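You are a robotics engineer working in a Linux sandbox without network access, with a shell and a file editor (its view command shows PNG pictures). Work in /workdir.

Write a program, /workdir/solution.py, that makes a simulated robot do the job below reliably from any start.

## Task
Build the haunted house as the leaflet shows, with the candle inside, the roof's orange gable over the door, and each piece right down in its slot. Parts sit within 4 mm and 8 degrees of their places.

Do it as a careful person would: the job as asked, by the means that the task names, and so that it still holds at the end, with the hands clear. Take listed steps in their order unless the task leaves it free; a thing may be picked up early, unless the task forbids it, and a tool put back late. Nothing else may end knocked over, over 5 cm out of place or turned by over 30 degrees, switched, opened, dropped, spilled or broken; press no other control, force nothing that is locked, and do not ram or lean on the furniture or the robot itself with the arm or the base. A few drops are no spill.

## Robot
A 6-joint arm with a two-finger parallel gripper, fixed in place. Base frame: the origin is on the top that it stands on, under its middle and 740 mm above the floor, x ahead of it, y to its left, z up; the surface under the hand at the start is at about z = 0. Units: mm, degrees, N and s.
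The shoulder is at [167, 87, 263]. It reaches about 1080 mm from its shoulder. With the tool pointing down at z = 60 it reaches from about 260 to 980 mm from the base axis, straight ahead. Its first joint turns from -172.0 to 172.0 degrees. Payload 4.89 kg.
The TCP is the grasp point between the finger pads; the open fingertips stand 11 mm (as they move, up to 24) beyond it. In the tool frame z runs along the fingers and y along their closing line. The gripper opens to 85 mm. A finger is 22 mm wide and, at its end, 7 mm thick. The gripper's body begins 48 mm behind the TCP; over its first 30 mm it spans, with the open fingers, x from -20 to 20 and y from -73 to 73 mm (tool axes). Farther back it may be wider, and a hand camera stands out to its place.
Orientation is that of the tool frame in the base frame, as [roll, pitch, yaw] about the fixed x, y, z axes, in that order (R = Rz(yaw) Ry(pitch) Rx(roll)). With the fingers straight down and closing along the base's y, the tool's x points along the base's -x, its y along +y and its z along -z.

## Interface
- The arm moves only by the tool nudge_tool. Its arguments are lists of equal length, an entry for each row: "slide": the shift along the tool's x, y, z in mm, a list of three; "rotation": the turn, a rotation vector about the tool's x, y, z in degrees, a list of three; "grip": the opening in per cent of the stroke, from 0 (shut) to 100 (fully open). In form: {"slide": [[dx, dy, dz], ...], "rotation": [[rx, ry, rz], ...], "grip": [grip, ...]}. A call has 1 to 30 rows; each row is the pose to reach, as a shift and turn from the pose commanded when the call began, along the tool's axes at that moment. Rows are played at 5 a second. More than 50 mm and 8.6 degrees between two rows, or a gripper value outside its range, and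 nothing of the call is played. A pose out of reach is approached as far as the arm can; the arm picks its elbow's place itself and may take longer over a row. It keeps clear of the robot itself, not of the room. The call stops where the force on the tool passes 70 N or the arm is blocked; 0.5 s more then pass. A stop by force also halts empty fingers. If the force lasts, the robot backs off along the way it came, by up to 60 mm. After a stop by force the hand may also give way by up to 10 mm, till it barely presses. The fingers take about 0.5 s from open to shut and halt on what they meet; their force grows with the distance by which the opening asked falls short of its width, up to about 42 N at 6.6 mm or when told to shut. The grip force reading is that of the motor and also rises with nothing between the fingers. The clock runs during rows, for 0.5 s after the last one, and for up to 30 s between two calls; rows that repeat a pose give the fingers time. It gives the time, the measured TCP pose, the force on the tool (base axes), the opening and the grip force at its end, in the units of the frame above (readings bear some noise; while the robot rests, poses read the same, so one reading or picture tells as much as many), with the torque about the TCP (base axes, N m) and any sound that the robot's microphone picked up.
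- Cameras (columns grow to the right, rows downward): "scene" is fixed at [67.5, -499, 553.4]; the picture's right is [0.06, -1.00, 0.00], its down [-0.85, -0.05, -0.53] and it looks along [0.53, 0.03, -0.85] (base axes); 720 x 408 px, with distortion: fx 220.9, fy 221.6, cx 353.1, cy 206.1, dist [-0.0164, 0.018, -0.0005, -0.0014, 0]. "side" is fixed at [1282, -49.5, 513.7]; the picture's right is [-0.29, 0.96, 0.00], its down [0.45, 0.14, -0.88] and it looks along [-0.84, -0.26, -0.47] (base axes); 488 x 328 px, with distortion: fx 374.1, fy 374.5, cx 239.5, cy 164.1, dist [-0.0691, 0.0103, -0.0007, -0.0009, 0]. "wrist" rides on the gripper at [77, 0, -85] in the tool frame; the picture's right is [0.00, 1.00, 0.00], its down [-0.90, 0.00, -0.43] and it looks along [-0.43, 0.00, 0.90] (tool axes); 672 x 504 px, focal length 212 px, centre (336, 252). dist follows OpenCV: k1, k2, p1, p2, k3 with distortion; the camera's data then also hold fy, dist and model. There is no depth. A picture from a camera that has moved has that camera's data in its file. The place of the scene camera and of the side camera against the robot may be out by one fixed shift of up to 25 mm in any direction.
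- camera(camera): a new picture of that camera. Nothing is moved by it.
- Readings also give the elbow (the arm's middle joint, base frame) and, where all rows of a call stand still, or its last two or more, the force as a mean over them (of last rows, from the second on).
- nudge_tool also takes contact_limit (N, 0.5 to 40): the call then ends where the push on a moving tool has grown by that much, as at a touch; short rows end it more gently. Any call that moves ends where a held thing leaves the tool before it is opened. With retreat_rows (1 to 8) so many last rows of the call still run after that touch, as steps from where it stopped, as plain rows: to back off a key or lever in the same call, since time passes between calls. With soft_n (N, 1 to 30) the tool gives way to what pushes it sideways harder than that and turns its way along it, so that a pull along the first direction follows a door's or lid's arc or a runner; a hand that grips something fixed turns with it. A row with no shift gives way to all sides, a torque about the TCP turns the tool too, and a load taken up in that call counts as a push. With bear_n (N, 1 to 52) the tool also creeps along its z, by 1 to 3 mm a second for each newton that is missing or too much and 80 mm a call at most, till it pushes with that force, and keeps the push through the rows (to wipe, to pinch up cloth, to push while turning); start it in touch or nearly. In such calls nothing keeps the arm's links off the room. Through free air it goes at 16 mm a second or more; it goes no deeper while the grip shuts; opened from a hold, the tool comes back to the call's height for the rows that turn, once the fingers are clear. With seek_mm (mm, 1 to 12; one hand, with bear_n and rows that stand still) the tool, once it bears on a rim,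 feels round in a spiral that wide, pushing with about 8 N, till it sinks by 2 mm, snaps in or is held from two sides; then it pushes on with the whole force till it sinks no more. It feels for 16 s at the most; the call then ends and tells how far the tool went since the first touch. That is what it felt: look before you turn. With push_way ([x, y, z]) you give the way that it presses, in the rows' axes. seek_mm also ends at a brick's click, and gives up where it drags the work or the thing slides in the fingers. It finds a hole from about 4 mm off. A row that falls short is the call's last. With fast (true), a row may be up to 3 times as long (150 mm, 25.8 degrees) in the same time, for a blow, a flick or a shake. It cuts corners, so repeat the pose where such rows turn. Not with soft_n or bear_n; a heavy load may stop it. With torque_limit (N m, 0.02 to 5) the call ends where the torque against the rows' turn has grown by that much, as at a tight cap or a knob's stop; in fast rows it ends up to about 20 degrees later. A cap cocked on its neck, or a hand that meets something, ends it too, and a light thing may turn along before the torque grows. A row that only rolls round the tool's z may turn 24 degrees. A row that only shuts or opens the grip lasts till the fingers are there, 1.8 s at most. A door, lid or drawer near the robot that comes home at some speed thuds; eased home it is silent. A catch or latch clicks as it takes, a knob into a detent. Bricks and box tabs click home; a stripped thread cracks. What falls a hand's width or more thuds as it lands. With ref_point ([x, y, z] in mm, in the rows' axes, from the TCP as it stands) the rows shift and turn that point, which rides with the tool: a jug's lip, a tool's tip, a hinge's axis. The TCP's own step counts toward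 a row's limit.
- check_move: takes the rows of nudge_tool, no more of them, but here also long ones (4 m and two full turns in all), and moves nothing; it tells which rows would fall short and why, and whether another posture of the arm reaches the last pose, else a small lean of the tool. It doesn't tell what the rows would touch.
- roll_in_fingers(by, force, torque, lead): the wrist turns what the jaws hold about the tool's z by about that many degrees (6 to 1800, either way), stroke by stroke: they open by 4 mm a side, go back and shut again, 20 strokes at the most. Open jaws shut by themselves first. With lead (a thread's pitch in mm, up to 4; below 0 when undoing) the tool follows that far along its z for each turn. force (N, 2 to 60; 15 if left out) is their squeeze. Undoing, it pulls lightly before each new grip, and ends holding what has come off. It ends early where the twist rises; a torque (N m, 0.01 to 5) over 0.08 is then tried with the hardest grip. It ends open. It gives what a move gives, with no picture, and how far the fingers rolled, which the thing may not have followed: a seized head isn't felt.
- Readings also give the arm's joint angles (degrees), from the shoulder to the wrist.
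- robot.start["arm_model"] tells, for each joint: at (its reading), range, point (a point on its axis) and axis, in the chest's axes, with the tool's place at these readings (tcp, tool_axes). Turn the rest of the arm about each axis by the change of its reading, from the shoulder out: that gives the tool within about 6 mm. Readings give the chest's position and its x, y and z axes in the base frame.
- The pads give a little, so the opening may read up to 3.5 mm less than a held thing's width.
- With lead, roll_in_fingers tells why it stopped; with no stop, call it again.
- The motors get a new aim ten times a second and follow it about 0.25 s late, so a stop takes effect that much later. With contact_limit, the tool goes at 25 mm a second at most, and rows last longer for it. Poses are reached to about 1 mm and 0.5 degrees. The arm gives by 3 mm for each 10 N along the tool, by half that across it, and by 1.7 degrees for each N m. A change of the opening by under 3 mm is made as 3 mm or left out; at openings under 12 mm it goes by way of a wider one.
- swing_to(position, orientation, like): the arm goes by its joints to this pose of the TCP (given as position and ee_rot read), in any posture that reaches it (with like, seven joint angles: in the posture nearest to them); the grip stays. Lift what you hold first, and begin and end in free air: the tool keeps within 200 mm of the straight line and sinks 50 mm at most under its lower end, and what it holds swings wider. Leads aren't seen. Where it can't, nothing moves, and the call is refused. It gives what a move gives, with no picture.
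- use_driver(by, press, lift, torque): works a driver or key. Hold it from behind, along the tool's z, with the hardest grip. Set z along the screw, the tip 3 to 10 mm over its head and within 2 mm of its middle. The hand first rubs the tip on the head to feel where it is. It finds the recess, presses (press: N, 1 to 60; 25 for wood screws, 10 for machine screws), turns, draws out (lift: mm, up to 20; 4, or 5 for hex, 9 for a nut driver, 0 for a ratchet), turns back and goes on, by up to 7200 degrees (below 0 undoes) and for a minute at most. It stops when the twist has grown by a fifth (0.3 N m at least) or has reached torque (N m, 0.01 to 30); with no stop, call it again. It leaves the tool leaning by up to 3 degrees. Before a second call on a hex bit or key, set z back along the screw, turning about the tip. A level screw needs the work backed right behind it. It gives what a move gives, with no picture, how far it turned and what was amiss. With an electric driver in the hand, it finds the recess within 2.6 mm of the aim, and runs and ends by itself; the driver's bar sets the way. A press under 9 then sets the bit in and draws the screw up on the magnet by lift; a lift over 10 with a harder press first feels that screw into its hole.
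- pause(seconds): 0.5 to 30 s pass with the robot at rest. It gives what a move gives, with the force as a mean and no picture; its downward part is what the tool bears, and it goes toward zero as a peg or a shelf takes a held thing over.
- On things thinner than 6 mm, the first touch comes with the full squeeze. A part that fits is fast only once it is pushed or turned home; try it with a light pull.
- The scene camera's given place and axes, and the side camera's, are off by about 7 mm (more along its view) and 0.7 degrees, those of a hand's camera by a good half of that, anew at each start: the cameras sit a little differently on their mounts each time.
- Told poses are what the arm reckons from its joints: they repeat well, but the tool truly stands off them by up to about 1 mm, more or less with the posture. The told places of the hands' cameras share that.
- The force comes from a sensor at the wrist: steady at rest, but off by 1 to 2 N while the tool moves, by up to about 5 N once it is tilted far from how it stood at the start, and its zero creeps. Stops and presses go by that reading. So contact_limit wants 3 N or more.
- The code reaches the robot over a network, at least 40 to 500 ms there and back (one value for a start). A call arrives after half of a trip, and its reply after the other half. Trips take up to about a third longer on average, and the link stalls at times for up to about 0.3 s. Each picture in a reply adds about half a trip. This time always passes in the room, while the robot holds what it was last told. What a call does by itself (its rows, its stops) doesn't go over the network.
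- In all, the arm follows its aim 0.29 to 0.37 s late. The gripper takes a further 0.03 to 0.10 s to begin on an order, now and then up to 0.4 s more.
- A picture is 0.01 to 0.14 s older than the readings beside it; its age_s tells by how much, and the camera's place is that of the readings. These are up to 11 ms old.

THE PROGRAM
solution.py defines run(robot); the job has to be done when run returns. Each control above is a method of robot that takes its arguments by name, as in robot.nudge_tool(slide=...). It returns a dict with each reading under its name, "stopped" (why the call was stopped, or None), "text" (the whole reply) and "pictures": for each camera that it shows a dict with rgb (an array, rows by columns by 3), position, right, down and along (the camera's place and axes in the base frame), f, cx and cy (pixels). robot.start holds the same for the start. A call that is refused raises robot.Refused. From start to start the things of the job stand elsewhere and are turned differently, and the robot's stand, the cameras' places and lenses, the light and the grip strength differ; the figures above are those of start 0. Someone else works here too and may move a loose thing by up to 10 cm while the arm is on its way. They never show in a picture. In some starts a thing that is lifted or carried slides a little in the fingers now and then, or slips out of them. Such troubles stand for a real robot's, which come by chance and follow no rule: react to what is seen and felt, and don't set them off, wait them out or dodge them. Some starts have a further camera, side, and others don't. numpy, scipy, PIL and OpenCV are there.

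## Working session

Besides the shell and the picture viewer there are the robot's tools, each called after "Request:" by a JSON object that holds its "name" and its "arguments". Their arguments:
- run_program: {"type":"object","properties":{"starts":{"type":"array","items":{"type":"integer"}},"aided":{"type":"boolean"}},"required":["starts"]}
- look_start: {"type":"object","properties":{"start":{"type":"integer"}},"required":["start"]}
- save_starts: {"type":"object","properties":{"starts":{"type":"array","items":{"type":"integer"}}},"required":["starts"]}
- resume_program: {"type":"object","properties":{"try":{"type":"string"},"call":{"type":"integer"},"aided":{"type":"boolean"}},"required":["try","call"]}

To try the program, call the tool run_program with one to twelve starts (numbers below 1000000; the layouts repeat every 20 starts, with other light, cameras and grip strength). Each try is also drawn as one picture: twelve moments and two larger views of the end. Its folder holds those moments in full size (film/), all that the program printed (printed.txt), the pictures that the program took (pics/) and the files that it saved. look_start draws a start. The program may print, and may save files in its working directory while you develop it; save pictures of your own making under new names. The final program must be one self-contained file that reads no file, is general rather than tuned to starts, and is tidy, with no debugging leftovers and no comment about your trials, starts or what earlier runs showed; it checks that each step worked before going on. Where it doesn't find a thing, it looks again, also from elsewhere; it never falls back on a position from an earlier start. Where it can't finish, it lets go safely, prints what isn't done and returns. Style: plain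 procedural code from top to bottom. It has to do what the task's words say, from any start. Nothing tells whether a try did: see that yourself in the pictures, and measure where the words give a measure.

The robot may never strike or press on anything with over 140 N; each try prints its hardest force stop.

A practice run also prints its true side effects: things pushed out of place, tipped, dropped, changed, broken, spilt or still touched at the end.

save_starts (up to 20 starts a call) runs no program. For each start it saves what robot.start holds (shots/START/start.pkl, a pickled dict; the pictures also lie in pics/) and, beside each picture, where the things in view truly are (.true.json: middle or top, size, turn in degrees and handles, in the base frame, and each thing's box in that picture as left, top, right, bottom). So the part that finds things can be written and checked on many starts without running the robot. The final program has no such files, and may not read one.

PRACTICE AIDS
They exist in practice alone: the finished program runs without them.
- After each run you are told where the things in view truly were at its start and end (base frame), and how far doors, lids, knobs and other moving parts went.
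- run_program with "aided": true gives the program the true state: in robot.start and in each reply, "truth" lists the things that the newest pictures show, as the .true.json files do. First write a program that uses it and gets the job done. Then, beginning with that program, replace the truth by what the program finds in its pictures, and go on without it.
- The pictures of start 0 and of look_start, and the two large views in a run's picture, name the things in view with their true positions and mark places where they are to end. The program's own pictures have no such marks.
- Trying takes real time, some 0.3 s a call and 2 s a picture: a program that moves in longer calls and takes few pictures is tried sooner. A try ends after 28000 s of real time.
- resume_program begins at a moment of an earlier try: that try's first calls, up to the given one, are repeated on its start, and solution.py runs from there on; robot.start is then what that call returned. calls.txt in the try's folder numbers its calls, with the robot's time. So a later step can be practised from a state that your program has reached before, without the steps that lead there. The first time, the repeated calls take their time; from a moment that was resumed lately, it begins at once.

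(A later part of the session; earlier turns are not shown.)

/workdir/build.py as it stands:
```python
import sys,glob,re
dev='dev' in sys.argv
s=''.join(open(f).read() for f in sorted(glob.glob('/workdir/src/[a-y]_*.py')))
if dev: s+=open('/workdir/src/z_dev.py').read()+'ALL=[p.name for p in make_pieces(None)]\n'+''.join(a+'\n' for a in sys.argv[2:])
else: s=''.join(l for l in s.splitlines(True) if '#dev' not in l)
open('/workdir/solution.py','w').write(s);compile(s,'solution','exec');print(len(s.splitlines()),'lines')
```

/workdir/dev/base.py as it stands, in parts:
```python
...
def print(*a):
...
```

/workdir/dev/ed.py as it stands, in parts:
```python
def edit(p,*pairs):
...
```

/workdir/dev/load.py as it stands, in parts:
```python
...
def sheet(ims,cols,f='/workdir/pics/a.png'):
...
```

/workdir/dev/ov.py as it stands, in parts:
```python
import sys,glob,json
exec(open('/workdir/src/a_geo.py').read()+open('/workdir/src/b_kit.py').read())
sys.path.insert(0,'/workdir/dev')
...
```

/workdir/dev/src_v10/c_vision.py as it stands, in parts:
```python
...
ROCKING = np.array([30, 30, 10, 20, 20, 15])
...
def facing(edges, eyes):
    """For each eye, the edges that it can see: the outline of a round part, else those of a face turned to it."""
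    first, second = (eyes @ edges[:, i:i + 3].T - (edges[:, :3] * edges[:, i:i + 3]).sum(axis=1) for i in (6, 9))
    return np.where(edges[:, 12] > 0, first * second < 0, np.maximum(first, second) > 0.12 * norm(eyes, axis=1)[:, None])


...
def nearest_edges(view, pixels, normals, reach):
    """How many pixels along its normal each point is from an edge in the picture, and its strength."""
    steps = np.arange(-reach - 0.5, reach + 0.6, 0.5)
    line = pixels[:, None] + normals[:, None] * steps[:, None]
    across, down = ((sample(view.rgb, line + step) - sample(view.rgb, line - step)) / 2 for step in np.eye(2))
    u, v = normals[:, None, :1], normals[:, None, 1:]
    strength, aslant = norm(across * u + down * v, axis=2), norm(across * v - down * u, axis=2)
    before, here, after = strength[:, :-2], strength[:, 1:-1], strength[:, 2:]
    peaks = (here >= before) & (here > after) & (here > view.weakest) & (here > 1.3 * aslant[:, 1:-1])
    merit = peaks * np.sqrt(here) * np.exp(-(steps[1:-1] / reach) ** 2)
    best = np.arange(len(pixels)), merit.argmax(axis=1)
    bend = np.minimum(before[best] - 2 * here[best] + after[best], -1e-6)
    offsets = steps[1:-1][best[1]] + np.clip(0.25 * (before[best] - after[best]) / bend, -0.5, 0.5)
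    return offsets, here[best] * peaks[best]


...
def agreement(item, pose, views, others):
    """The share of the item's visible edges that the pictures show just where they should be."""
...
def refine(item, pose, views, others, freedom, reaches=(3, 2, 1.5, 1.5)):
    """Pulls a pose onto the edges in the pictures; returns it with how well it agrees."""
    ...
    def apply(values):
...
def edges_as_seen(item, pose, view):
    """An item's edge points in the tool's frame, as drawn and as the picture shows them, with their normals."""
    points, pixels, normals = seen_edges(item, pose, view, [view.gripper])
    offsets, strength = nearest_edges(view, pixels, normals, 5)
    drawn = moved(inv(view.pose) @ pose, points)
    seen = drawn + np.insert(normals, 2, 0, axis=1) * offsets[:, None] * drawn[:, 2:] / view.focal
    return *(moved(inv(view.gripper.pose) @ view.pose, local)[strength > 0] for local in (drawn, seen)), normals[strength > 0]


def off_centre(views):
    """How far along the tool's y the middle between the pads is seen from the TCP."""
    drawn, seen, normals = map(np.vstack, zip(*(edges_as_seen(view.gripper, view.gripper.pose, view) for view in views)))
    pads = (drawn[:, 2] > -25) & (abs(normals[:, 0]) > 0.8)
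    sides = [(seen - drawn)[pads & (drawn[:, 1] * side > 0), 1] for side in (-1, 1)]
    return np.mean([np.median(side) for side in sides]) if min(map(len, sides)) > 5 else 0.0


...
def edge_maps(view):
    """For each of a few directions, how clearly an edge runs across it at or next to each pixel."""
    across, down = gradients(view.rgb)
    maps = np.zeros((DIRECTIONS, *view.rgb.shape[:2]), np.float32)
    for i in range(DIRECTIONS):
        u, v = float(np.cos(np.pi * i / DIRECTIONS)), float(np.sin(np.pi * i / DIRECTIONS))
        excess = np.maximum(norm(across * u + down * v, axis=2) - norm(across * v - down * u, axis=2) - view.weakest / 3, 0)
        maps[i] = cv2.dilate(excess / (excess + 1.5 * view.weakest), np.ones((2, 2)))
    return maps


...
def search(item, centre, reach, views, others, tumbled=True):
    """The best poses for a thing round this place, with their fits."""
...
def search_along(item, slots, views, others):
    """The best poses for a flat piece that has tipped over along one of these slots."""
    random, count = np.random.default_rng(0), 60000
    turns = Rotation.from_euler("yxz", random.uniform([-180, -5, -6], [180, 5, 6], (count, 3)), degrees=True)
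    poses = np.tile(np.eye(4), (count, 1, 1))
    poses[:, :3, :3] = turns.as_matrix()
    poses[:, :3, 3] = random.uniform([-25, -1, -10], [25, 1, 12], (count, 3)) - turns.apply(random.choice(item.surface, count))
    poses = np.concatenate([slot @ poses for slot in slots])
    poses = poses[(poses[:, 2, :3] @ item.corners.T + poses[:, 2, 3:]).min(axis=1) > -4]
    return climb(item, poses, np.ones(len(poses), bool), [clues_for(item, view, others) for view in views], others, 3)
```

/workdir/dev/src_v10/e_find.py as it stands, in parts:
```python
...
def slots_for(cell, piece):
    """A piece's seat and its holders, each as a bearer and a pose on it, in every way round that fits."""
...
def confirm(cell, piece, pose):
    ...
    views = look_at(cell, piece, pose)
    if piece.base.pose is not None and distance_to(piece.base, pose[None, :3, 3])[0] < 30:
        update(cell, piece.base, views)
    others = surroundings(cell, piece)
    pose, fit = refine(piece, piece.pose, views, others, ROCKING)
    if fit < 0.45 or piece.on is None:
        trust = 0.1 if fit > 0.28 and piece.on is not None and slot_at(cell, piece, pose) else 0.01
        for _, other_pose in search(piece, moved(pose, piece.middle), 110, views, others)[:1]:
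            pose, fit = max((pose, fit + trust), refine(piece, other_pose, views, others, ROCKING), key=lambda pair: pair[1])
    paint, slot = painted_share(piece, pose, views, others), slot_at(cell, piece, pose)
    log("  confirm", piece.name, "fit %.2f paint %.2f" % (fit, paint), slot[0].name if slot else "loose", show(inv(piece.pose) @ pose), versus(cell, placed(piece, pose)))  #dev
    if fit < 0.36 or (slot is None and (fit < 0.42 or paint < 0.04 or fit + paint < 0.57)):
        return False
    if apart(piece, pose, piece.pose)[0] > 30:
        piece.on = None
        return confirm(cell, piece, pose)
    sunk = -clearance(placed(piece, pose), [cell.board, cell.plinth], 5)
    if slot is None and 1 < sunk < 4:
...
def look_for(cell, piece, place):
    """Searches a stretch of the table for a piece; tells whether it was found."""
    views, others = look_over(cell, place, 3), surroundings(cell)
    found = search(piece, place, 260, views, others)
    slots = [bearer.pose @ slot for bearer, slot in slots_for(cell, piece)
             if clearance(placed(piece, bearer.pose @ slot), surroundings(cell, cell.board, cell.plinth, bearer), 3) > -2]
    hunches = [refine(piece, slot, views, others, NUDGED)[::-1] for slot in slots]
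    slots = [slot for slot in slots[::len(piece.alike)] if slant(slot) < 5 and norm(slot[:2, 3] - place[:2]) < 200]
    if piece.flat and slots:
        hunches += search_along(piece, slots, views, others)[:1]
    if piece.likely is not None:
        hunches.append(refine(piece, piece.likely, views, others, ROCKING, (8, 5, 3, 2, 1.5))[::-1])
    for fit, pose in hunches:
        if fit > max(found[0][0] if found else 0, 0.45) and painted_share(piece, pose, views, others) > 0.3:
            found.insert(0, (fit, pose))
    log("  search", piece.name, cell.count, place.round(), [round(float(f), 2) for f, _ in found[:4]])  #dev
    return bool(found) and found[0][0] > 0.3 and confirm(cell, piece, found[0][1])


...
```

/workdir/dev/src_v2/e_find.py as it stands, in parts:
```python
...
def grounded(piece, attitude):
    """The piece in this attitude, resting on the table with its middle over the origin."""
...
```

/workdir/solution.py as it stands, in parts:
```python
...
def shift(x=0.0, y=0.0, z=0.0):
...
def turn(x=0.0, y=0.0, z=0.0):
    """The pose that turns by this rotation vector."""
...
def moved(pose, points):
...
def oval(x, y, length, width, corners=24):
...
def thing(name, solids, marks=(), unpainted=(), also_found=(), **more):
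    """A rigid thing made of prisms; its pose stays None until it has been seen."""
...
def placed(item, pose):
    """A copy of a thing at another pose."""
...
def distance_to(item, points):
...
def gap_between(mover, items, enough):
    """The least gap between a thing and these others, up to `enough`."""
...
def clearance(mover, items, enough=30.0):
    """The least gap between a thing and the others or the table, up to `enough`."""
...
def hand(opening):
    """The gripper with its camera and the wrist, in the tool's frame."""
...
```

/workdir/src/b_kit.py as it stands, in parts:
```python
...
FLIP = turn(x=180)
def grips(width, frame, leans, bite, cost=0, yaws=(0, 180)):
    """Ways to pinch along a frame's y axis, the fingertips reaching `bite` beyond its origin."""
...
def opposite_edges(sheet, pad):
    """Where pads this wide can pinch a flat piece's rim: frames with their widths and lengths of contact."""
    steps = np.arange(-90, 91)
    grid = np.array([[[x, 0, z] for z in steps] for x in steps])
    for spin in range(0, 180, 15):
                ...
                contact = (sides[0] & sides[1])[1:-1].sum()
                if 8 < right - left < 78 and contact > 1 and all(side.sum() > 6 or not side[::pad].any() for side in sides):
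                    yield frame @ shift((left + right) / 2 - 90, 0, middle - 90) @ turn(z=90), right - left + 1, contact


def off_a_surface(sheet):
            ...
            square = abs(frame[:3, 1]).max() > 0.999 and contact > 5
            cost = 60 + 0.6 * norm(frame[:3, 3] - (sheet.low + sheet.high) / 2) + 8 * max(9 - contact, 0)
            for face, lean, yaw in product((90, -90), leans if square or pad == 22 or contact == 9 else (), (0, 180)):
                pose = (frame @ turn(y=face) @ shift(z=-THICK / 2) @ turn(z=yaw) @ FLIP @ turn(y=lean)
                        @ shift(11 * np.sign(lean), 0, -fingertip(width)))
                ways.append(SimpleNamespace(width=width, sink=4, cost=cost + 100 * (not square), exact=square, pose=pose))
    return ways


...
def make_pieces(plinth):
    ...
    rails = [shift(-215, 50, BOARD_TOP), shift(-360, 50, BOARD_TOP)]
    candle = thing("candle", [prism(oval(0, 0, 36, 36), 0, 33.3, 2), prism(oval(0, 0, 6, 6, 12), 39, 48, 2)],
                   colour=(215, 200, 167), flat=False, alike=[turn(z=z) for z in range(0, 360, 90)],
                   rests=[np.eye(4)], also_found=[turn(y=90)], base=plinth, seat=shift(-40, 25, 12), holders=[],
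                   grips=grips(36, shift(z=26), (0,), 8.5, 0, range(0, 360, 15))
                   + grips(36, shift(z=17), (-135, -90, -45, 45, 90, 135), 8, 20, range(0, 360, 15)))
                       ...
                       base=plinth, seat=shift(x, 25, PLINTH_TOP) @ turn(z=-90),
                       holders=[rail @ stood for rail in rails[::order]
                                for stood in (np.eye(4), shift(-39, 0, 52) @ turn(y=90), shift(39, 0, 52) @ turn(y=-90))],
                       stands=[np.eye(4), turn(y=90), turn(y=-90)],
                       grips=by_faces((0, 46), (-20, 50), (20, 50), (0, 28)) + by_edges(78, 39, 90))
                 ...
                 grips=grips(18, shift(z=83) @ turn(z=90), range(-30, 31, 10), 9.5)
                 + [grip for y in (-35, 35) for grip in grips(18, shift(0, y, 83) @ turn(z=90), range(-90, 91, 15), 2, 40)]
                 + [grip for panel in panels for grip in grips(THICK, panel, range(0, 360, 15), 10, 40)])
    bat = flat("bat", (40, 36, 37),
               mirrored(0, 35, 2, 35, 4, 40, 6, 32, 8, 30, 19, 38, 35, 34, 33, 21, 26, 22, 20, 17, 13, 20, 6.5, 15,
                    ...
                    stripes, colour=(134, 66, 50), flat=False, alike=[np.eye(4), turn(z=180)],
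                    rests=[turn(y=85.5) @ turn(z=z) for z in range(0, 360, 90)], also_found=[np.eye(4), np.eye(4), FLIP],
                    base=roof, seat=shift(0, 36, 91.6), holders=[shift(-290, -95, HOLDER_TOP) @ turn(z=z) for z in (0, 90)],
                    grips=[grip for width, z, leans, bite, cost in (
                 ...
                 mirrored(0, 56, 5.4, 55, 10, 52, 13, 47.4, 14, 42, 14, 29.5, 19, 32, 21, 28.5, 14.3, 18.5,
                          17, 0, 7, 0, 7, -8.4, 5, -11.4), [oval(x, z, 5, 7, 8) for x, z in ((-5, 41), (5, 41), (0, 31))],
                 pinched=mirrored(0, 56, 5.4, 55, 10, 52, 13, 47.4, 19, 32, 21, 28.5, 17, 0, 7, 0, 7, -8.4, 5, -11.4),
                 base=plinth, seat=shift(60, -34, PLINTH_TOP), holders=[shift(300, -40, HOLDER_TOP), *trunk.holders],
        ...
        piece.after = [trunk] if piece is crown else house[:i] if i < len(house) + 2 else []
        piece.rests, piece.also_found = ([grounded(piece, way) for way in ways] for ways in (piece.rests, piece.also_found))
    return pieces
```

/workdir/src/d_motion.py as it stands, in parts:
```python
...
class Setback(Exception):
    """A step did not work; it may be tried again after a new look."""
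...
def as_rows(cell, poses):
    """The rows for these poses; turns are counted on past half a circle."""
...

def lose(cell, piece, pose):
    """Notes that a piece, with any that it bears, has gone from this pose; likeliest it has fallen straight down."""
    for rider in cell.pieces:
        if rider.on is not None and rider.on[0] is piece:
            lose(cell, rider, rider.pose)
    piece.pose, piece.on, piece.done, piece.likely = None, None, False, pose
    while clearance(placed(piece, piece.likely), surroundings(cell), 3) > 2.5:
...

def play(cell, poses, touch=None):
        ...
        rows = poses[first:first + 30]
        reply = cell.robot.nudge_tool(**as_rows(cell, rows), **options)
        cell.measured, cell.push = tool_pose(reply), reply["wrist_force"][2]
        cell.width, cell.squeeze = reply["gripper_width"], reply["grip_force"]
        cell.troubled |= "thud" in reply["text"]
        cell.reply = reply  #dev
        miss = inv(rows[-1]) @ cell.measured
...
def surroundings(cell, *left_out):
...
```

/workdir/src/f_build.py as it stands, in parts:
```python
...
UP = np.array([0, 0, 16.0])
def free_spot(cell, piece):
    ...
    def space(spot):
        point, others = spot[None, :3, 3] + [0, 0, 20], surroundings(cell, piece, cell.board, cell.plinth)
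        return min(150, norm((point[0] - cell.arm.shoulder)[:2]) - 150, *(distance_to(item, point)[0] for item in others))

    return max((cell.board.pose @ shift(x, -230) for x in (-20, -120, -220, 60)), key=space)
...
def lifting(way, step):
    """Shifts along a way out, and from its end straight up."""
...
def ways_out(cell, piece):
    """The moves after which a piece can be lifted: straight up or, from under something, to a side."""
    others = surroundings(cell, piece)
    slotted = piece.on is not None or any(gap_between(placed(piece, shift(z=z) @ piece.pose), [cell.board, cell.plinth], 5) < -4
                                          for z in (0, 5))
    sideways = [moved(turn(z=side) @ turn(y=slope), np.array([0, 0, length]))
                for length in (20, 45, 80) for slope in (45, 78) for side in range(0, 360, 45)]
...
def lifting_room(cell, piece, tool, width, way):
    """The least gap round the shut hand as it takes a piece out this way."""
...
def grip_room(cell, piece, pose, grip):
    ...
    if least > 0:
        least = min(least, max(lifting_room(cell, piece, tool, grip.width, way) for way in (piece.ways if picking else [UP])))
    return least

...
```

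```bash
cd /workdir; export OMP_NUM_THREADS=1 OPENBLAS_NUM_THREADS=1; cat > /tmp/e4.py <<'E'
exec(open('dev/ed.py').read())
edit('b_kit.py',
("""                if 8 < right - left < 78 and contact > 1 and all(side.sum() > 6 or not side[::pad].any() for side in sides):
""","""                steady = all(side.sum() > 6 or not side[::pad].any() for side in sides)
                if 8 < right - left < 78 and contact > 1 and steady:
"""),
("""            cost = 60 + 0.6 * norm(frame[:3, 3] - (sheet.low + sheet.high) / 2) + 8 * max(9 - contact, 0)
""","""            off_middle = norm(frame[:3, 3] - (sheet.low + sheet.high) / 2)
            cost = (60 if square else 160) + 0.6 * off_middle + 8 * max(9 - contact, 0)
"""),
("cost=cost + 100 * (not square), exact","cost=cost, exact"),
("""    candle = thing("candle",""","""    on_edge = [np.eye(4), shift(-39, 0, 52) @ turn(y=90), shift(39, 0, 52) @ turn(y=-90)]
    candle = thing("candle","""),
("""                       holders=[rail @ stood for rail in rails[::order]
                                for stood in (np.eye(4), shift(-39, 0, 52) @ turn(y=90), shift(39, 0, 52) @ turn(y=-90))],
""","""                       holders=[rail @ stood for rail in rails[::order] for stood in on_edge],
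"""),
("""                 + [grip for y in (-35, 35) for grip in grips(18, shift(0, y, 83) @ turn(z=90), range(-90, 91, 15), 2, 40)]
""","""                 + [grip for y in (-35, 35)
                    for grip in grips(18, shift(0, y, 83) @ turn(z=90), range(-90, 91, 15), 2, 40)]
"""),
("""for z in range(0, 360, 90)], also_found=[np.eye(4), np.eye(4), FLIP],
                    base=roof, seat=shift(0, 36, 91.6), holders=""","""for z in range(0, 360, 90)],
                    also_found=[np.eye(4), np.eye(4), FLIP], base=roof, seat=shift(0, 36, 91.6),
                    holders="""),
("""17, 0, 7, 0, 7, -8.4, 5, -11.4), [oval(x, z, 5, 7, 8)""","""17, 0, 7, 0, 7, -8.4, 5, -11.4),
                 [oval(x, z, 5, 7, 8)"""),
("""        piece.rests, piece.also_found = ([grounded(piece, way) for way in ways] for ways in (piece.rests, piece.also_found))
""","""        piece.rests = [grounded(piece, attitude) for attitude in piece.rests]
        piece.also_found = [grounded(piece, attitude) for attitude in piece.also_found]
"""))
edit('c_vision.py',
("""    return np.where(edges[:, 12] > 0, first * second < 0, np.maximum(first, second) > 0.12 * norm(eyes, axis=1)[:, None])
""","""    turned_to = np.maximum(first, second) > 0.12 * norm(eyes, axis=1)[:, None]
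    return np.where(edges[:, 12] > 0, first * second < 0, turned_to)
"""),
("""    return *(moved(inv(view.gripper.pose) @ view.pose, local)[strength > 0] for local in (drawn, seen)), normals[strength > 0]
""","""    camera, found = inv(view.gripper.pose) @ view.pose, strength > 0
    return moved(camera, drawn[found]), moved(camera, seen[found]), normals[found]
"""),
("""    drawn, seen, normals = map(np.vstack, zip(*(edges_as_seen(view.gripper, view.gripper.pose, view) for view in views)))
""","""    edges = [edges_as_seen(view.gripper, view.gripper.pose, view) for view in views]
    drawn, seen, normals = map(np.vstack, zip(*edges))
"""),
("""        excess = np.maximum(norm(across * u + down * v, axis=2) - norm(across * v - down * u, axis=2) - view.weakest / 3, 0)
""","""        strength, aslant = norm(across * u + down * v, axis=2), norm(across * v - down * u, axis=2)
        excess = np.maximum(strength - aslant - view.weakest / 3, 0)
"""),
("""    poses[:, :3, 3] = random.uniform([-25, -1, -10], [25, 1, 12], (count, 3)) - turns.apply(random.choice(item.surface, count))
""","""    poses[:, :3, 3] = random.uniform([-25, -1, -10], [25, 1, 12], (count, 3))
    poses[:, :3, 3] -= turns.apply(random.choice(item.surface, count))
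"""))
edit('d_motion.py',
("""        reply = cell.robot.nudge_tool(**as_rows(cell, rows), **options)
""","""        try:
            reply = cell.robot.nudge_tool(**as_rows(cell, rows), **options)
        except cell.robot.Refused as refusal:
            raise Setback(f"the robot refused a move ({refusal})") from refusal
"""),
("""    for rider in cell.pieces:
        if rider.on is not None and rider.on[0] is piece:
            lose(cell, rider, rider.pose)
""","""    for rider in riders(cell, piece):
        lose(cell, rider, rider.pose)
"""),
("""def lose(cell, piece, pose):""","""def riders(cell, bearer):
    return [piece for piece in cell.pieces if piece.on is not None and piece.on[0] is bearer]


def lose(cell, piece, pose):"""))
edit('e_find.py',
("""            pose, fit = max((pose, fit + trust), refine(piece, other_pose, views, others, ROCKING), key=lambda pair: pair[1])
""","""            rival = refine(piece, other_pose, views, others, ROCKING)
            pose, fit = rival if rival[1] > fit + trust else (pose, fit + trust)
"""),
("""    for rider in cell.pieces:
        if rider.on is not None and rider.on[0] is piece and agreement(rider, pose @ rider.on[1], views, [piece]) < 0.25:
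""","""    for rider in riders(cell, piece):
        if agreement(rider, pose @ rider.on[1], views, [piece]) < 0.25:
"""),
("""    slots = [bearer.pose @ slot for bearer, slot in slots_for(cell, piece)
             if clearance(placed(piece, bearer.pose @ slot), surroundings(cell, cell.board, cell.plinth, bearer), 3) > -2]
""","""    occupants = surroundings(cell, cell.board, cell.plinth, piece.base)
    slots = [bearer.pose @ slot for bearer, slot in slots_for(cell, piece)
             if clearance(placed(piece, bearer.pose @ slot), occupants, 3) > -2]
"""))
edit('f_build.py',
("""        return min(150, norm((point[0] - cell.arm.shoulder)[:2]) - 150, *(distance_to(item, point)[0] for item in others))
""","""        from_foot = norm((point[0] - cell.arm.shoulder)[:2]) - 150
        return min(150, from_foot, *(distance_to(item, point)[0] for item in others))
"""),
("""    slotted = piece.on is not None or any(gap_between(placed(piece, shift(z=z) @ piece.pose), [cell.board, cell.plinth], 5) < -4
                                          for z in (0, 5))
""","""    depth = -min(gap_between(placed(piece, shift(z=z) @ piece.pose), [cell.board, cell.plinth], 5) for z in (0, 5))
    slotted = piece.on is not None or depth > 4
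"""),
("""    others = surroundings(cell, piece)
    return min(clearance(placed(hand(round(width)), move @ tool), others, 8) for move in [np.eye(4), *lifting(way, 30)[1:]])
""","""    others, moves = surroundings(cell, piece), [np.eye(4), *lifting(way, 30)[1:]]
    return min(clearance(placed(hand(round(width)), move @ tool), others, 8) for move in moves)
"""),
("""        least = min(least, max(lifting_room(cell, piece, tool, grip.width, way) for way in (piece.ways if picking else [UP])))
""","""        ways = piece.ways if picking else [UP]
        least = min(least, max(lifting_room(cell, piece, tool, grip.width, way) for way in ways))
"""))
E
python /tmp/e4.py; python build.py; awk 'length>120{print FNR": "$0}' solution.py; python dev/nominal.py 3; python build.py dev
```

```text
1679 lines
3 candle:w36 0/0 doorwa:w5 0/0 window:w5 0/0 rightw:w5 0/0 leftwa:w5 0/0 roof:w18 0/0 bat:w5 0/0 chimney:w24 5/5* trunk:w5 10/10 crown:w5 10/10 gravest:w5 0/0 ghost:w5 0/0 rightf:w60 15/15~FLIP leftfe:w60 15/15
1767 lines
```

```bash
cd /workdir; python build.py dev "DROPS=['window wall','left wall','trunk','left fence']"
```

```text
1768 lines
```

Request:
{"name": "run_program", "arguments": {"starts": [241,242,249,252,264,265], "aided": true}}

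```text
start 241: the program ran to its end; ended at 1740 s after 999 calls; force stops 0; side effects: none; picture: runs/037_start241/film.png
truly, at the start (base frame, mm): house plinth middle [490.0, -254.0, 15.0], turned -180.0 degrees; door wall middle [705.0, -389.0, 80.0], turned 180.0 degrees; window wall middle [850.0, -389.0, 80.0], turned -180.0 degrees; side wall middle [705.0, -304.0, 45.0], turned 180.0 degrees; side wall middle [850.0, -304.0, 45.0], turned 180.0 degrees; flameless candle middle [563.0, -127.0, 32.0], turned 112.0 degrees; house roof middle [255.0, -359.0, 52.0], turned 180.0 degrees; chimney middle [746.0, -176.0, 29.0], turned -136.0 degrees; wooden bat middle [285.0, -214.0, 33.0], turned 180.0 degrees; tree trunk middle [115.0, -384.0, 55.0], turned 180.0 degrees; tree crown middle [115.0, -294.0, 68.0], turned -180.0 degrees; picket fence middle [680.0, -224.0, 33.0], turned 180.0 degrees; picket fence middle [775.0, -224.0, 33.0], turned 180.0 degrees; gravestone middle [865.0, -224.0, 33.0], turned 180.0 degrees; wooden ghost middle [190.0, -214.0, 40.0], turned 180.0 degrees; house board middle [490.0, -274.0, 9.0], turned 180.0 degrees
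truly, at the end (base frame, mm): house plinth middle [490.0, -254.0, 15.0], turned -180.0 degrees; door wall middle [530.0, -241.0, 86.0], turned 180.0 degrees; window wall middle [530.0, -317.0, 86.0], turned 180.0 degrees; side wall middle [487.0, -279.0, 63.0], turned 90.0 degrees; side wall middle [573.0, -280.0, 63.0], turned 90.0 degrees; flameless candle middle [530.0, -279.0, 38.0], turned 140.0 degrees; house roof middle [530.0, -280.0, 130.0], turned 180.0 degrees; chimney middle [530.0, -316.0, 189.0], turned 180.0 degrees; wooden bat middle [530.0, -240.0, 191.0], turned 180.0 degrees; tree trunk middle [411.0, -289.0, 61.0], turned -180.0 degrees; tree crown middle [411.0, -289.0, 86.0], turned 90.0 degrees; picket fence middle [482.0, -186.0, 39.0], turned 0.0 degrees; picket fence middle [578.0, -186.0, 39.0], turned -179.0 degrees; gravestone middle [390.0, -188.0, 39.0], turned 180.0 degrees; wooden ghost middle [430.0, -220.0, 46.0], turned 180.0 degrees; house board middle [490.0, -274.0, 9.0], turned -180.0 degrees
Setback: the window wall slipped out of the fingers (practice).
Setback: the left wall slipped out of the fingers (practice).
Setback: the trunk slipped out of the fingers (practice).
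Setback: the left fence slipped out of the fingers (practice).
Setback: the left fence slipped out of the fingers.
The house is built.

start 242: the program ran to its end; ended at 1994 s after 1026 calls; force stops 0; side effects: none; picture: runs/037_start242/film.png
truly, at the start (base frame, mm): house plinth middle [491.0, 61.0, 15.0], turned -135.0 degrees; door wall middle [738.0, 117.0, 80.0], turned -135.0 degrees; window wall middle [841.0, 220.0, 80.0], turned -135.0 degrees; side wall middle [678.0, 177.0, 45.0], turned -135.0 degrees; side wall middle [781.0, 280.0, 45.0], turned -135.0 degrees; flameless candle middle [536.0, 298.0, 32.0], turned -101.0 degrees; house roof middle [399.0, -180.0, 52.0], turned -135.0 degrees; chimney middle [748.0, 466.0, 11.0], turned -36.0 degrees; wooden bat middle [317.0, -56.0, 33.0], turned -135.0 degrees; tree trunk middle [317.0, -296.0, 55.0], turned -135.0 degrees; tree crown middle [254.0, -233.0, 68.0], turned -135.0 degrees; picket fence middle [604.0, 216.0, 33.0], turned -135.0 degrees; picket fence middle [671.0, 283.0, 33.0], turned -135.0 degrees; gravestone middle [735.0, 347.0, 33.0], turned -135.0 degrees; wooden ghost middle [250.0, -123.0, 40.0], turned -135.0 degrees; house board middle [505.0, 47.0, 9.0], turned -135.0 degrees
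truly, at the end (base frame, mm): house plinth middle [491.0, 60.0, 15.0], turned -135.0 degrees; door wall middle [511.0, 97.0, 86.0], turned -135.0 degrees; window wall middle [564.0, 43.0, 86.0], turned -135.0 degrees; side wall middle [507.0, 40.0, 63.0], turned 135.0 degrees; side wall middle [568.0, 101.0, 63.0], turned -45.0 degrees; flameless candle middle [537.0, 70.0, 38.0], turned -168.0 degrees; house roof middle [537.0, 70.0, 130.0], turned -135.0 degrees; chimney middle [562.0, 45.0, 189.0], turned -135.0 degrees; wooden bat middle [509.0, 99.0, 191.0], turned -135.0 degrees; tree trunk middle [460.0, -20.0, 61.0], turned 45.0 degrees; tree crown middle [460.0, -20.0, 86.0], turned 135.0 degrees; picket fence middle [438.0, 103.0, 39.0], turned 45.0 degrees; picket fence middle [506.0, 170.0, 39.0], turned 45.0 degrees; gravestone middle [374.0, 36.0, 39.0], turned -135.0 degrees; wooden ghost middle [425.0, 42.0, 46.0], turned -135.0 degrees; house board middle [505.0, 47.0, 9.0], turned -135.0 degrees
Setback: the window wall slipped out of the fingers (practice).
Setback: the left wall slipped out of the fingers (practice).
Setback: the trunk slipped out of the fingers (practice).
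Setback: the left fence slipped out of the fingers (practice).
The house is built.

start 249: the program ran to its end; ended at 1929 s after 1067 calls; force stops 0; side effects: none; picture: runs/037_start249/film.png
truly, at the start (base frame, mm): house plinth middle [440.0, -304.0, 15.0], turned 180.0 degrees; door wall middle [655.0, -439.0, 80.0], turned 180.0 degrees; window wall middle [800.0, -439.0, 80.0], turned -180.0 degrees; side wall middle [655.0, -354.0, 45.0], turned 180.0 degrees; side wall middle [800.0, -354.0, 45.0], turned 180.0 degrees; flameless candle middle [596.0, -151.0, 29.0], turned 29.0 degrees; house roof middle [205.0, -409.0, 52.0], turned 180.0 degrees; chimney middle [760.0, -181.0, 29.0], turned -19.0 degrees; wooden bat middle [235.0, -264.0, 33.0], turned 180.0 degrees; tree trunk middle [65.0, -434.0, 55.0], turned 180.0 degrees; tree crown middle [65.0, -344.0, 68.0], turned -180.0 degrees; picket fence middle [630.0, -274.0, 33.0], turned 180.0 degrees; picket fence middle [725.0, -274.0, 33.0], turned 180.0 degrees; gravestone middle [815.0, -274.0, 33.0], turned 180.0 degrees; wooden ghost middle [140.0, -264.0, 40.0], turned 180.0 degrees; house board middle [440.0, -324.0, 9.0], turned 180.0 degrees
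truly, at the end (base frame, mm): house plinth middle [440.0, -304.0, 15.0], turned 180.0 degrees; door wall middle [480.0, -292.0, 86.0], turned 180.0 degrees; window wall middle [480.0, -368.0, 86.0], turned 180.0 degrees; side wall middle [437.0, -330.0, 63.0], turned 90.0 degrees; side wall middle [523.0, -330.0, 63.0], turned 90.0 degrees; flameless candle middle [480.0, -329.0, 38.0], turned 77.0 degrees; house roof middle [480.0, -331.0, 130.0], turned 180.0 degrees; chimney middle [480.0, -367.0, 189.0], turned 0.0 degrees; wooden bat middle [480.0, -291.0, 191.0], turned -180.0 degrees; tree trunk middle [361.0, -340.0, 61.0], turned 180.0 degrees; tree crown middle [360.0, -339.0, 86.0], turned 90.0 degrees; picket fence middle [432.0, -236.0, 39.0], turned 0.0 degrees; picket fence middle [528.0, -237.0, 39.0], turned 179.0 degrees; gravestone middle [340.0, -238.0, 39.0], turned 180.0 degrees; wooden ghost middle [380.0, -271.0, 46.0], turned 0.0 degrees; house board middle [440.0, -324.0, 9.0], turned -180.0 degrees
Setback: the window wall slipped out of the fingers (practice).
Setback: the window wall slipped out of the fingers.
Setback: the window wall slipped out of the fingers.
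Setback: the left wall slipped out of the fingers (practice).
Setback: the trunk slipped out of the fingers (practice).
Setback: the left fence slipped out of the fingers (practice).
Setback: the fingers did not get the left fence.
The house is built.

start 252: the program ran to its end; ended at 1783 s after 973 calls; force stops 0; side effects: none; picture: runs/037_start252/film.png
truly, at the start (base frame, mm): house plinth middle [455.0, 25.0, 15.0], turned -135.0 degrees; door wall middle [703.0, 82.0, 80.0], turned -135.0 degrees; window wall middle [805.0, 185.0, 80.0], turned -135.0 degrees; side wall middle [643.0, 142.0, 45.0], turned -135.0 degrees; side wall middle [745.0, 245.0, 45.0], turned -135.0 degrees; flameless candle middle [439.0, 223.0, 30.0], turned 178.0 degrees; house roof middle [343.0, -224.0, 52.0], turned -45.0 degrees; chimney middle [632.0, 313.0, 29.0], turned 107.0 degrees; wooden bat middle [282.0, -91.0, 33.0], turned -135.0 degrees; tree trunk middle [282.0, -332.0, 55.0], turned -135.0 degrees; tree crown middle [218.0, -268.0, 68.0], turned -135.0 degrees; picket fence middle [569.0, 181.0, 33.0], turned -135.0 degrees; picket fence middle [636.0, 248.0, 33.0], turned -135.0 degrees; gravestone middle [699.0, 312.0, 33.0], turned -135.0 degrees; wooden ghost middle [215.0, -158.0, 40.0], turned -135.0 degrees; house board middle [470.0, 11.0, 9.0], turned -135.0 degrees
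truly, at the end (base frame, mm): house plinth middle [456.0, 25.0, 15.0], turned -135.0 degrees; door wall middle [475.0, 62.0, 86.0], turned -135.0 degrees; window wall middle [529.0, 9.0, 86.0], turned -135.0 degrees; side wall middle [471.0, 5.0, 63.0], turned 135.0 degrees; side wall middle [532.0, 66.0, 63.0], turned 135.0 degrees; flameless candle middle [501.0, 36.0, 38.0], turned -156.0 degrees; house roof middle [502.0, 36.0, 130.0], turned -135.0 degrees; chimney middle [527.0, 11.0, 189.0], turned 45.0 degrees; wooden bat middle [474.0, 64.0, 191.0], turned -135.0 degrees; tree trunk middle [425.0, -56.0, 61.0], turned -135.0 degrees; tree crown middle [425.0, -56.0, 86.0], turned 135.0 degrees; picket fence middle [402.0, 67.0, 39.0], turned 46.0 degrees; picket fence middle [470.0, 135.0, 39.0], turned 45.0 degrees; gravestone middle [338.0, 0.0, 39.0], turned -135.0 degrees; wooden ghost middle [389.0, 6.0, 46.0], turned -135.0 degrees; house board middle [470.0, 11.0, 9.0], turned -135.0 degrees
Setback: the candle is no longer where it was.
Setback: the window wall slipped out of the fingers (practice).
Setback: the left wall slipped out of the fingers (practice).
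Setback: the trunk slipped out of the fingers (practice).
Setback: the left fence slipped out of the fingers (practice).
The house is built.

start 264: the program ran to its end; ended at 1444 s after 826 calls; force stops 0; side effects: none; picture: runs/037_start264/film.png
truly, at the start (base frame, mm): house plinth middle [440.0, -304.0, 15.0], turned 180.0 degrees; door wall middle [655.0, -439.0, 80.0], turned 180.0 degrees; window wall middle [800.0, -439.0, 80.0], turned 180.0 degrees; side wall middle [655.0, -354.0, 45.0], turned 180.0 degrees; side wall middle [800.0, -354.0, 45.0], turned 180.0 degrees; flameless candle middle [636.0, -167.0, 32.0], turned -161.0 degrees; house roof middle [205.0, -409.0, 52.0], turned 180.0 degrees; chimney middle [728.0, -148.0, 12.0], turned 106.0 degrees; wooden bat middle [235.0, -264.0, 33.0], turned 180.0 degrees; tree trunk middle [65.0, -434.0, 55.0], turned 180.0 degrees; tree crown middle [65.0, -344.0, 68.0], turned -180.0 degrees; picket fence middle [630.0, -274.0, 33.0], turned 180.0 degrees; picket fence middle [725.0, -274.0, 33.0], turned 180.0 degrees; gravestone middle [815.0, -274.0, 33.0], turned 180.0 degrees; wooden ghost middle [140.0, -264.0, 40.0], turned 180.0 degrees; house board middle [440.0, -324.0, 9.0], turned 180.0 degrees
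truly, at the end (base frame, mm): house plinth middle [441.0, -304.0, 15.0], turned 180.0 degrees; door wall middle [481.0, -291.0, 86.0], turned -180.0 degrees; window wall middle [481.0, -367.0, 86.0], turned -180.0 degrees; side wall middle [438.0, -329.0, 63.0], turned 90.0 degrees; side wall middle [524.0, -329.0, 63.0], turned -90.0 degrees; flameless candle middle [481.0, -328.0, 38.0], turned 135.0 degrees; house roof middle [481.0, -329.0, 130.0], turned 180.0 degrees; chimney middle [481.0, -365.0, 189.0], turned -179.0 degrees; wooden bat middle [481.0, -289.0, 191.0], turned 180.0 degrees; tree trunk middle [361.0, -338.0, 61.0], turned 180.0 degrees; tree crown middle [361.0, -338.0, 86.0], turned 90.0 degrees; picket fence middle [433.0, -236.0, 39.0], turned 0.0 degrees; picket fence middle [529.0, -236.0, 39.0], turned 180.0 degrees; gravestone middle [341.0, -238.0, 39.0], turned 180.0 degrees; wooden ghost middle [381.0, -269.0, 46.0], turned 0.0 degrees; house board middle [440.0, -324.0, 9.0], turned -180.0 degrees
Setback: the window wall slipped out of the fingers (practice).
Setback: the left wall slipped out of the fingers (practice).
Setback: the trunk slipped out of the fingers (practice).
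Setback: the left fence slipped out of the fingers (practice).
The house is built.

start 265: the program ran to its end; ended at 2077 s after 1126 calls; force stops 0; side effects: none; picture: runs/037_start265/film.png
truly, at the start (base frame, mm): house plinth middle [490.0, -304.0, 15.0], turned 180.0 degrees; door wall middle [705.0, -439.0, 80.0], turned 180.0 degrees; window wall middle [850.0, -439.0, 80.0], turned -180.0 degrees; side wall middle [705.0, -354.0, 45.0], turned 180.0 degrees; side wall middle [850.0, -354.0, 45.0], turned 180.0 degrees; flameless candle middle [614.0, -155.0, 30.0], turned 155.0 degrees; house roof middle [255.0, -409.0, 52.0], turned 180.0 degrees; chimney middle [931.0, -192.0, 23.0], turned -61.0 degrees; wooden bat middle [285.0, -264.0, 33.0], turned 180.0 degrees; tree trunk middle [115.0, -434.0, 55.0], turned 180.0 degrees; tree crown middle [115.0, -344.0, 68.0], turned -180.0 degrees; picket fence middle [680.0, -274.0, 33.0], turned 180.0 degrees; picket fence middle [775.0, -274.0, 33.0], turned 180.0 degrees; gravestone middle [865.0, -274.0, 33.0], turned 180.0 degrees; wooden ghost middle [190.0, -264.0, 40.0], turned 180.0 degrees; house board middle [490.0, -324.0, 9.0], turned 180.0 degrees
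truly, at the end (base frame, mm): house plinth middle [490.0, -304.0, 15.0], turned -180.0 degrees; door wall middle [530.0, -292.0, 86.0], turned 180.0 degrees; window wall middle [530.0, -368.0, 86.0], turned 0.0 degrees; side wall middle [487.0, -330.0, 63.0], turned 90.0 degrees; side wall middle [573.0, -330.0, 63.0], turned -90.0 degrees; flameless candle middle [530.0, -330.0, 38.0], turned -131.0 degrees; house roof middle [530.0, -329.0, 130.0], turned 180.0 degrees; chimney middle [530.0, -366.0, 189.0], turned 0.0 degrees; wooden bat middle [530.0, -289.0, 191.0], turned -180.0 degrees; tree trunk middle [411.0, -340.0, 61.0], turned 180.0 degrees; tree crown middle [411.0, -340.0, 86.0], turned 90.0 degrees; picket fence middle [482.0, -237.0, 39.0], turned 0.0 degrees; picket fence middle [578.0, -236.0, 39.0], turned -180.0 degrees; gravestone middle [390.0, -239.0, 39.0], turned -180.0 degrees; wooden ghost middle [430.0, -271.0, 46.0], turned -180.0 degrees; house board middle [490.0, -324.0, 9.0], turned 180.0 degrees
Setback: the window wall slipped out of the fingers.
Setback: the left wall slipped out of the fingers (practice).
Setback: the left wall slipped out of the fingers.
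Setback: the left wall slipped out of the fingers.
Setback: the fingers did not get the chimney.
Setback: the trunk slipped out of the fingers (practice).
Setback: the left fence slipped out of the fingers (practice).
The house is built.
```

```bash
cd /workdir; for s in 241 249 265; do echo == $s; grep -v "short:" runs/037_start$s/log.txt | grep -B8 "SETBACK.*fingers$" | grep -v "update\|inspect\|hover" | sed 's/ ([-0-9. |]*) err/ err/; s/the commanded.*//' | cut -c1-190; done
```

```text
== 241
  gap 1.3 (-0.5 0.4 -1.3 | 0.4 -0.0 0.1) F=[-0.6, 0.7, 0.7] w=60.0 g=20 STOP
LEFT FENCE
  confirm left fence fit 0.80 paint 0.43 loose err [-0.2 -0.2  0. ] yaw 0.0 tilt 90/90
  plan left fence tested 34 2 [(22, 725, 0, 'seat', 'w59', 'lean 57 33', 'room 4.5 8.0')]
  shut F=[-0.5, 0.8, 3.9] w=60.0 g=20 off (0.2 -0.5 0.1 | 0.2 -0.1 -0.3)
  gripped ok d=[ 0.4 -0.8  0.6] tilt 90/90 w=60.0 fit 0.78
   stopped F=[-0.5, 0.4, 2.2] w=47.2 g=0 STOP stopped in row 5: the held thing left the tool; 
SETBACK the left fence slipped out of the fingers
== 249
WINDOW WALL
  confirm window wall fit 0.76 paint 0.84 loose err [ 0.3  0.2 -0.6] yaw 179.8 tilt 90/90
  plan window wall tested 47 2 [(22, 924, 0, 'seat', 'w77', 'lean 57 33', 'room 3.8 6.7')]
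  shut F=[1.1, 1.8, 3.6] w=75.2 g=29 off (0.2 -0.6 -1.1 | 0.2 0.1 -0.1)
  gripped ok d=[ 0.6  0.2 -0. ] tilt 90/90 w=75.2 fit 0.54
  load window wall 1.0
   stopped F=[-1.3, -1.1, -0.2] w=64.8 g=0 STOP stopped in row 27: the held thing left the tool; 
SETBACK the window wall slipped out of the fingers
--
  gap 1.2 (-0.1 -0.3 -1.5 | 0.1 -0.1 0.1) F=[-0.5, -1.1, -0.2] w=68.0 g=31 STOP
WINDOW WALL
  confirm window wall fit 0.76 paint 0.86 loose err [ 0.1  0.1 -0.5] yaw 0.3 tilt 90/90
  plan window wall tested 25 2 [(22, 937, 0, 'seat', 'w77', 'lean 57 33', 'room 3.8 6.7')]
  shut F=[-0.9, -2.3, 0.8] w=75.2 g=29 off (0.3 0.4 -0.6 | 0.1 -0.1 -0.3)
  gripped ok d=[ 0.8 -0.4  0.4] tilt 90/90 w=75.2 fit 0.83
   stopped F=[-2.0, -1.7, -1.3] w=64.8 g=0 STOP stopped in row 5: the held thing left the tool; 
SETBACK the window wall slipped out of the fingers
== 265
  confirm door wall fit 0.72 paint 0.73 plinth err [ 0.3 -0.2 -0. ] yaw -0.1 tilt 1/0
WINDOW WALL
  confirm window wall fit 0.84 paint 0.89 board err [-0.1 -0.4 -0.9] yaw -0.2 tilt 0/0
  plan window wall tested 7 3 [(22, 70, 0, 'seat', 'w5', 'lean 10 10', 'room 8.0 8.0')]
  shut F=[-0.4, 0.7, 0.6] w=4.9 g=23 off (0.4 0.2 -0.0 | 0.1 0.2 -0.1)
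  gripped ok d=[-0.2  0.   0. ] tilt 0/0 w=4.9 fit 0.75
  load window wall 1.9
   stopped F=[0.4, 0.6, 0.5] w=0.0 g=21 STOP stopped in row 6: the held thing left the tool; 
SETBACK the window wall slipped out of the fingers
--
  confirm left wall fit 0.79 paint 0.50 loose err [-0.8 -0.6  0.1] yaw 0.3 tilt 88/88
  confirm left wall fit 0.79 paint 0.65 loose err [-0.4 -0.6 -0.6] yaw 0.1 tilt 88/88
  plan left wall tested 928 6 [(54, 976, 22, 'table', 'w77', 'lean 55 33', 'room 5.3 5.5'), (22, 6, 8, 'holder', 'w5', 'lean 60 30', 'room 7.5 7.5'), (8, 0, 0, 'seat', 'w5', 'lean 0 0', 'roo
  shut F=[-0.1, 0.3, 1.4] w=78.0 g=26 off (0.3 -0.4 -0.0 | 0.0 -0.2 0.1)
  gripped ok d=[1.  0.5 0.4] tilt 88/88 w=78.0 fit 0.47
  load left wall 1.2
   stopped F=[1.0, -0.1, 0.2] w=65.1 g=0 STOP stopped in row 6: the held thing left the tool; 
SETBACK the left wall slipped out of the fingers
--
LEFT WALL
  confirm left wall fit 0.83 paint 0.68 loose err [0.1 0.6 0.4] yaw -179.7 tilt 87/88
  plan left wall tested 930 6 [(54, 1080, 43, 'table', 'w77', 'lean 42 45', 'room 5.5 5.5'), (43, 66, 2, 'holder', 'w5', 'lean 60 30', 'room 7.5 7.5'), (2, 0, 0, 'seat', 'w5', 'lean 0 0', 'r
  shut F=[0.5, -0.4, 0.7] w=78.0 g=26 off (-0.1 -0.4 -0.2 | -0.2 -0.1 0.0)
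  gripped ok d=[0.  0.6 0.5] tilt 87/88 w=78.0 fit 0.81
  load left wall 1.1
   stopped F=[0.4, 0.1, 1.0] w=65.1 g=0 STOP stopped in row 5: the held thing left the tool; 
SETBACK the left wall slipped out of the fingers
```

```bash
cd /workdir; cat > dev/picks.py <<'E'
import glob,re,sys,collections
S=collections.defaultdict(collections.Counter)
for f in sorted(glob.glob('/workdir/runs/0*/log.txt')):
    if int(f.split('/')[-2][:3])<int(sys.argv[1]): continue
    for blk in re.split(r'\n(?=[A-Z ]+\n)',open(f).read()):
        m=re.search(r"plan .*?\[\(\d+, \d+, \d+, '(\w+)', 'w(\d+)', 'lean (\d+) (\d+)'",blk);t=re.findall(r"confirm .* (loose|board) .*tilt (\d+)/",blk.split('  plan')[0])
        if not m or not t or int(m[2])<9 or not 70<int(t[-1][1])<110 or blk.startswith(('CHIM','ROOF','CANDLE')): continue
        r=re.search(r'SETBACK (.*)',blk);o='ok' if not r else 'drop' if 'practice' in r[1] else 'slip row '+re.search(r'row (\d+): the held',blk)[1]+('' if '  load' in blk or int(f.split('/')[-2][:3])<35 else 'L') if 'slipped' in r[1] else r[1][:22]
        if o=='ok' and 'over seat SLID' in blk: o='ok-slid'
        S[min((0,30,45,57),key=lambda a:abs(a-int(m[3])))][o]+=1
for k in sorted(S): print(k,dict(S[k]))
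E
python dev/picks.py 28
```

```text
Traceback (most recent call last):
  File "/workdir/dev/picks.py", line 8, in <module>
    r=re.search(r'SETBACK (.*)',blk);o='ok' if not r else 'drop' if 'practice' in r[1] else 'slip row '+re.search(r'row (\d+): the held',blk)[1]+('' if '  load' in blk or int(f.split('/')[-2][:3])<35 else 'L') if 'slipped' in r[1] else r[1][:22]
                                                                                                        ~~~~~~~~~~~~~~~~~~~~~~~~~~~~~~~~~~~~~^^^
TypeError: 'NoneType' object is not subscriptable
```

```bash
cd /workdir; sed -i "s/re.search(r'row (\\\\d+): the held',blk)\[1\]/(re.search(r'row (\\\\d+): the held',blk) or '??')[1]/" dev/picks.py; python dev/picks.py 28
```

```text
0 {'ok': 14, 'ok-slid': 5, 'the fingers met someth': 7, 'the arm was stopped on': 1, 'slip row ?': 1, 'drop': 1, 'the fingers did not ge': 3, 'slip row 13': 1}
30 {'ok': 12, 'slip row 5': 1, 'ok-slid': 1}
45 {'ok': 22, 'slip row 4': 1, 'the fingers did not ge': 3, 'slip row ?': 1, 'ok-slid': 4, 'slip row 12': 1, 'the arm was stopped on': 1, 'slip row 5': 1}
57 {'slip row 6': 2, 'ok-slid': 3, 'ok': 6, 'slip row ?': 1, 'slip row 5L': 3, 'slip row 27': 1, 'the fingers did not ge': 1}
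```

```bash
cd /workdir; cat > /tmp/e5.py <<'E'
exec(open('dev/ed.py').read())
edit('b_kit.py',("""                ways.append(SimpleNamespace(width=width, sink=4, cost=cost, exact=square, pose=pose))
""","""                ways.append(SimpleNamespace(width=width, sink=4, exact=square, pose=pose,
                                            cost=cost + 160 * (abs(lean) > 45)))
"""))
E
python /tmp/e5.py; python build.py dev "DROPS=['candle','door wall','bat','chimney','crown','ghost']"
```

```text
1769 lines
```

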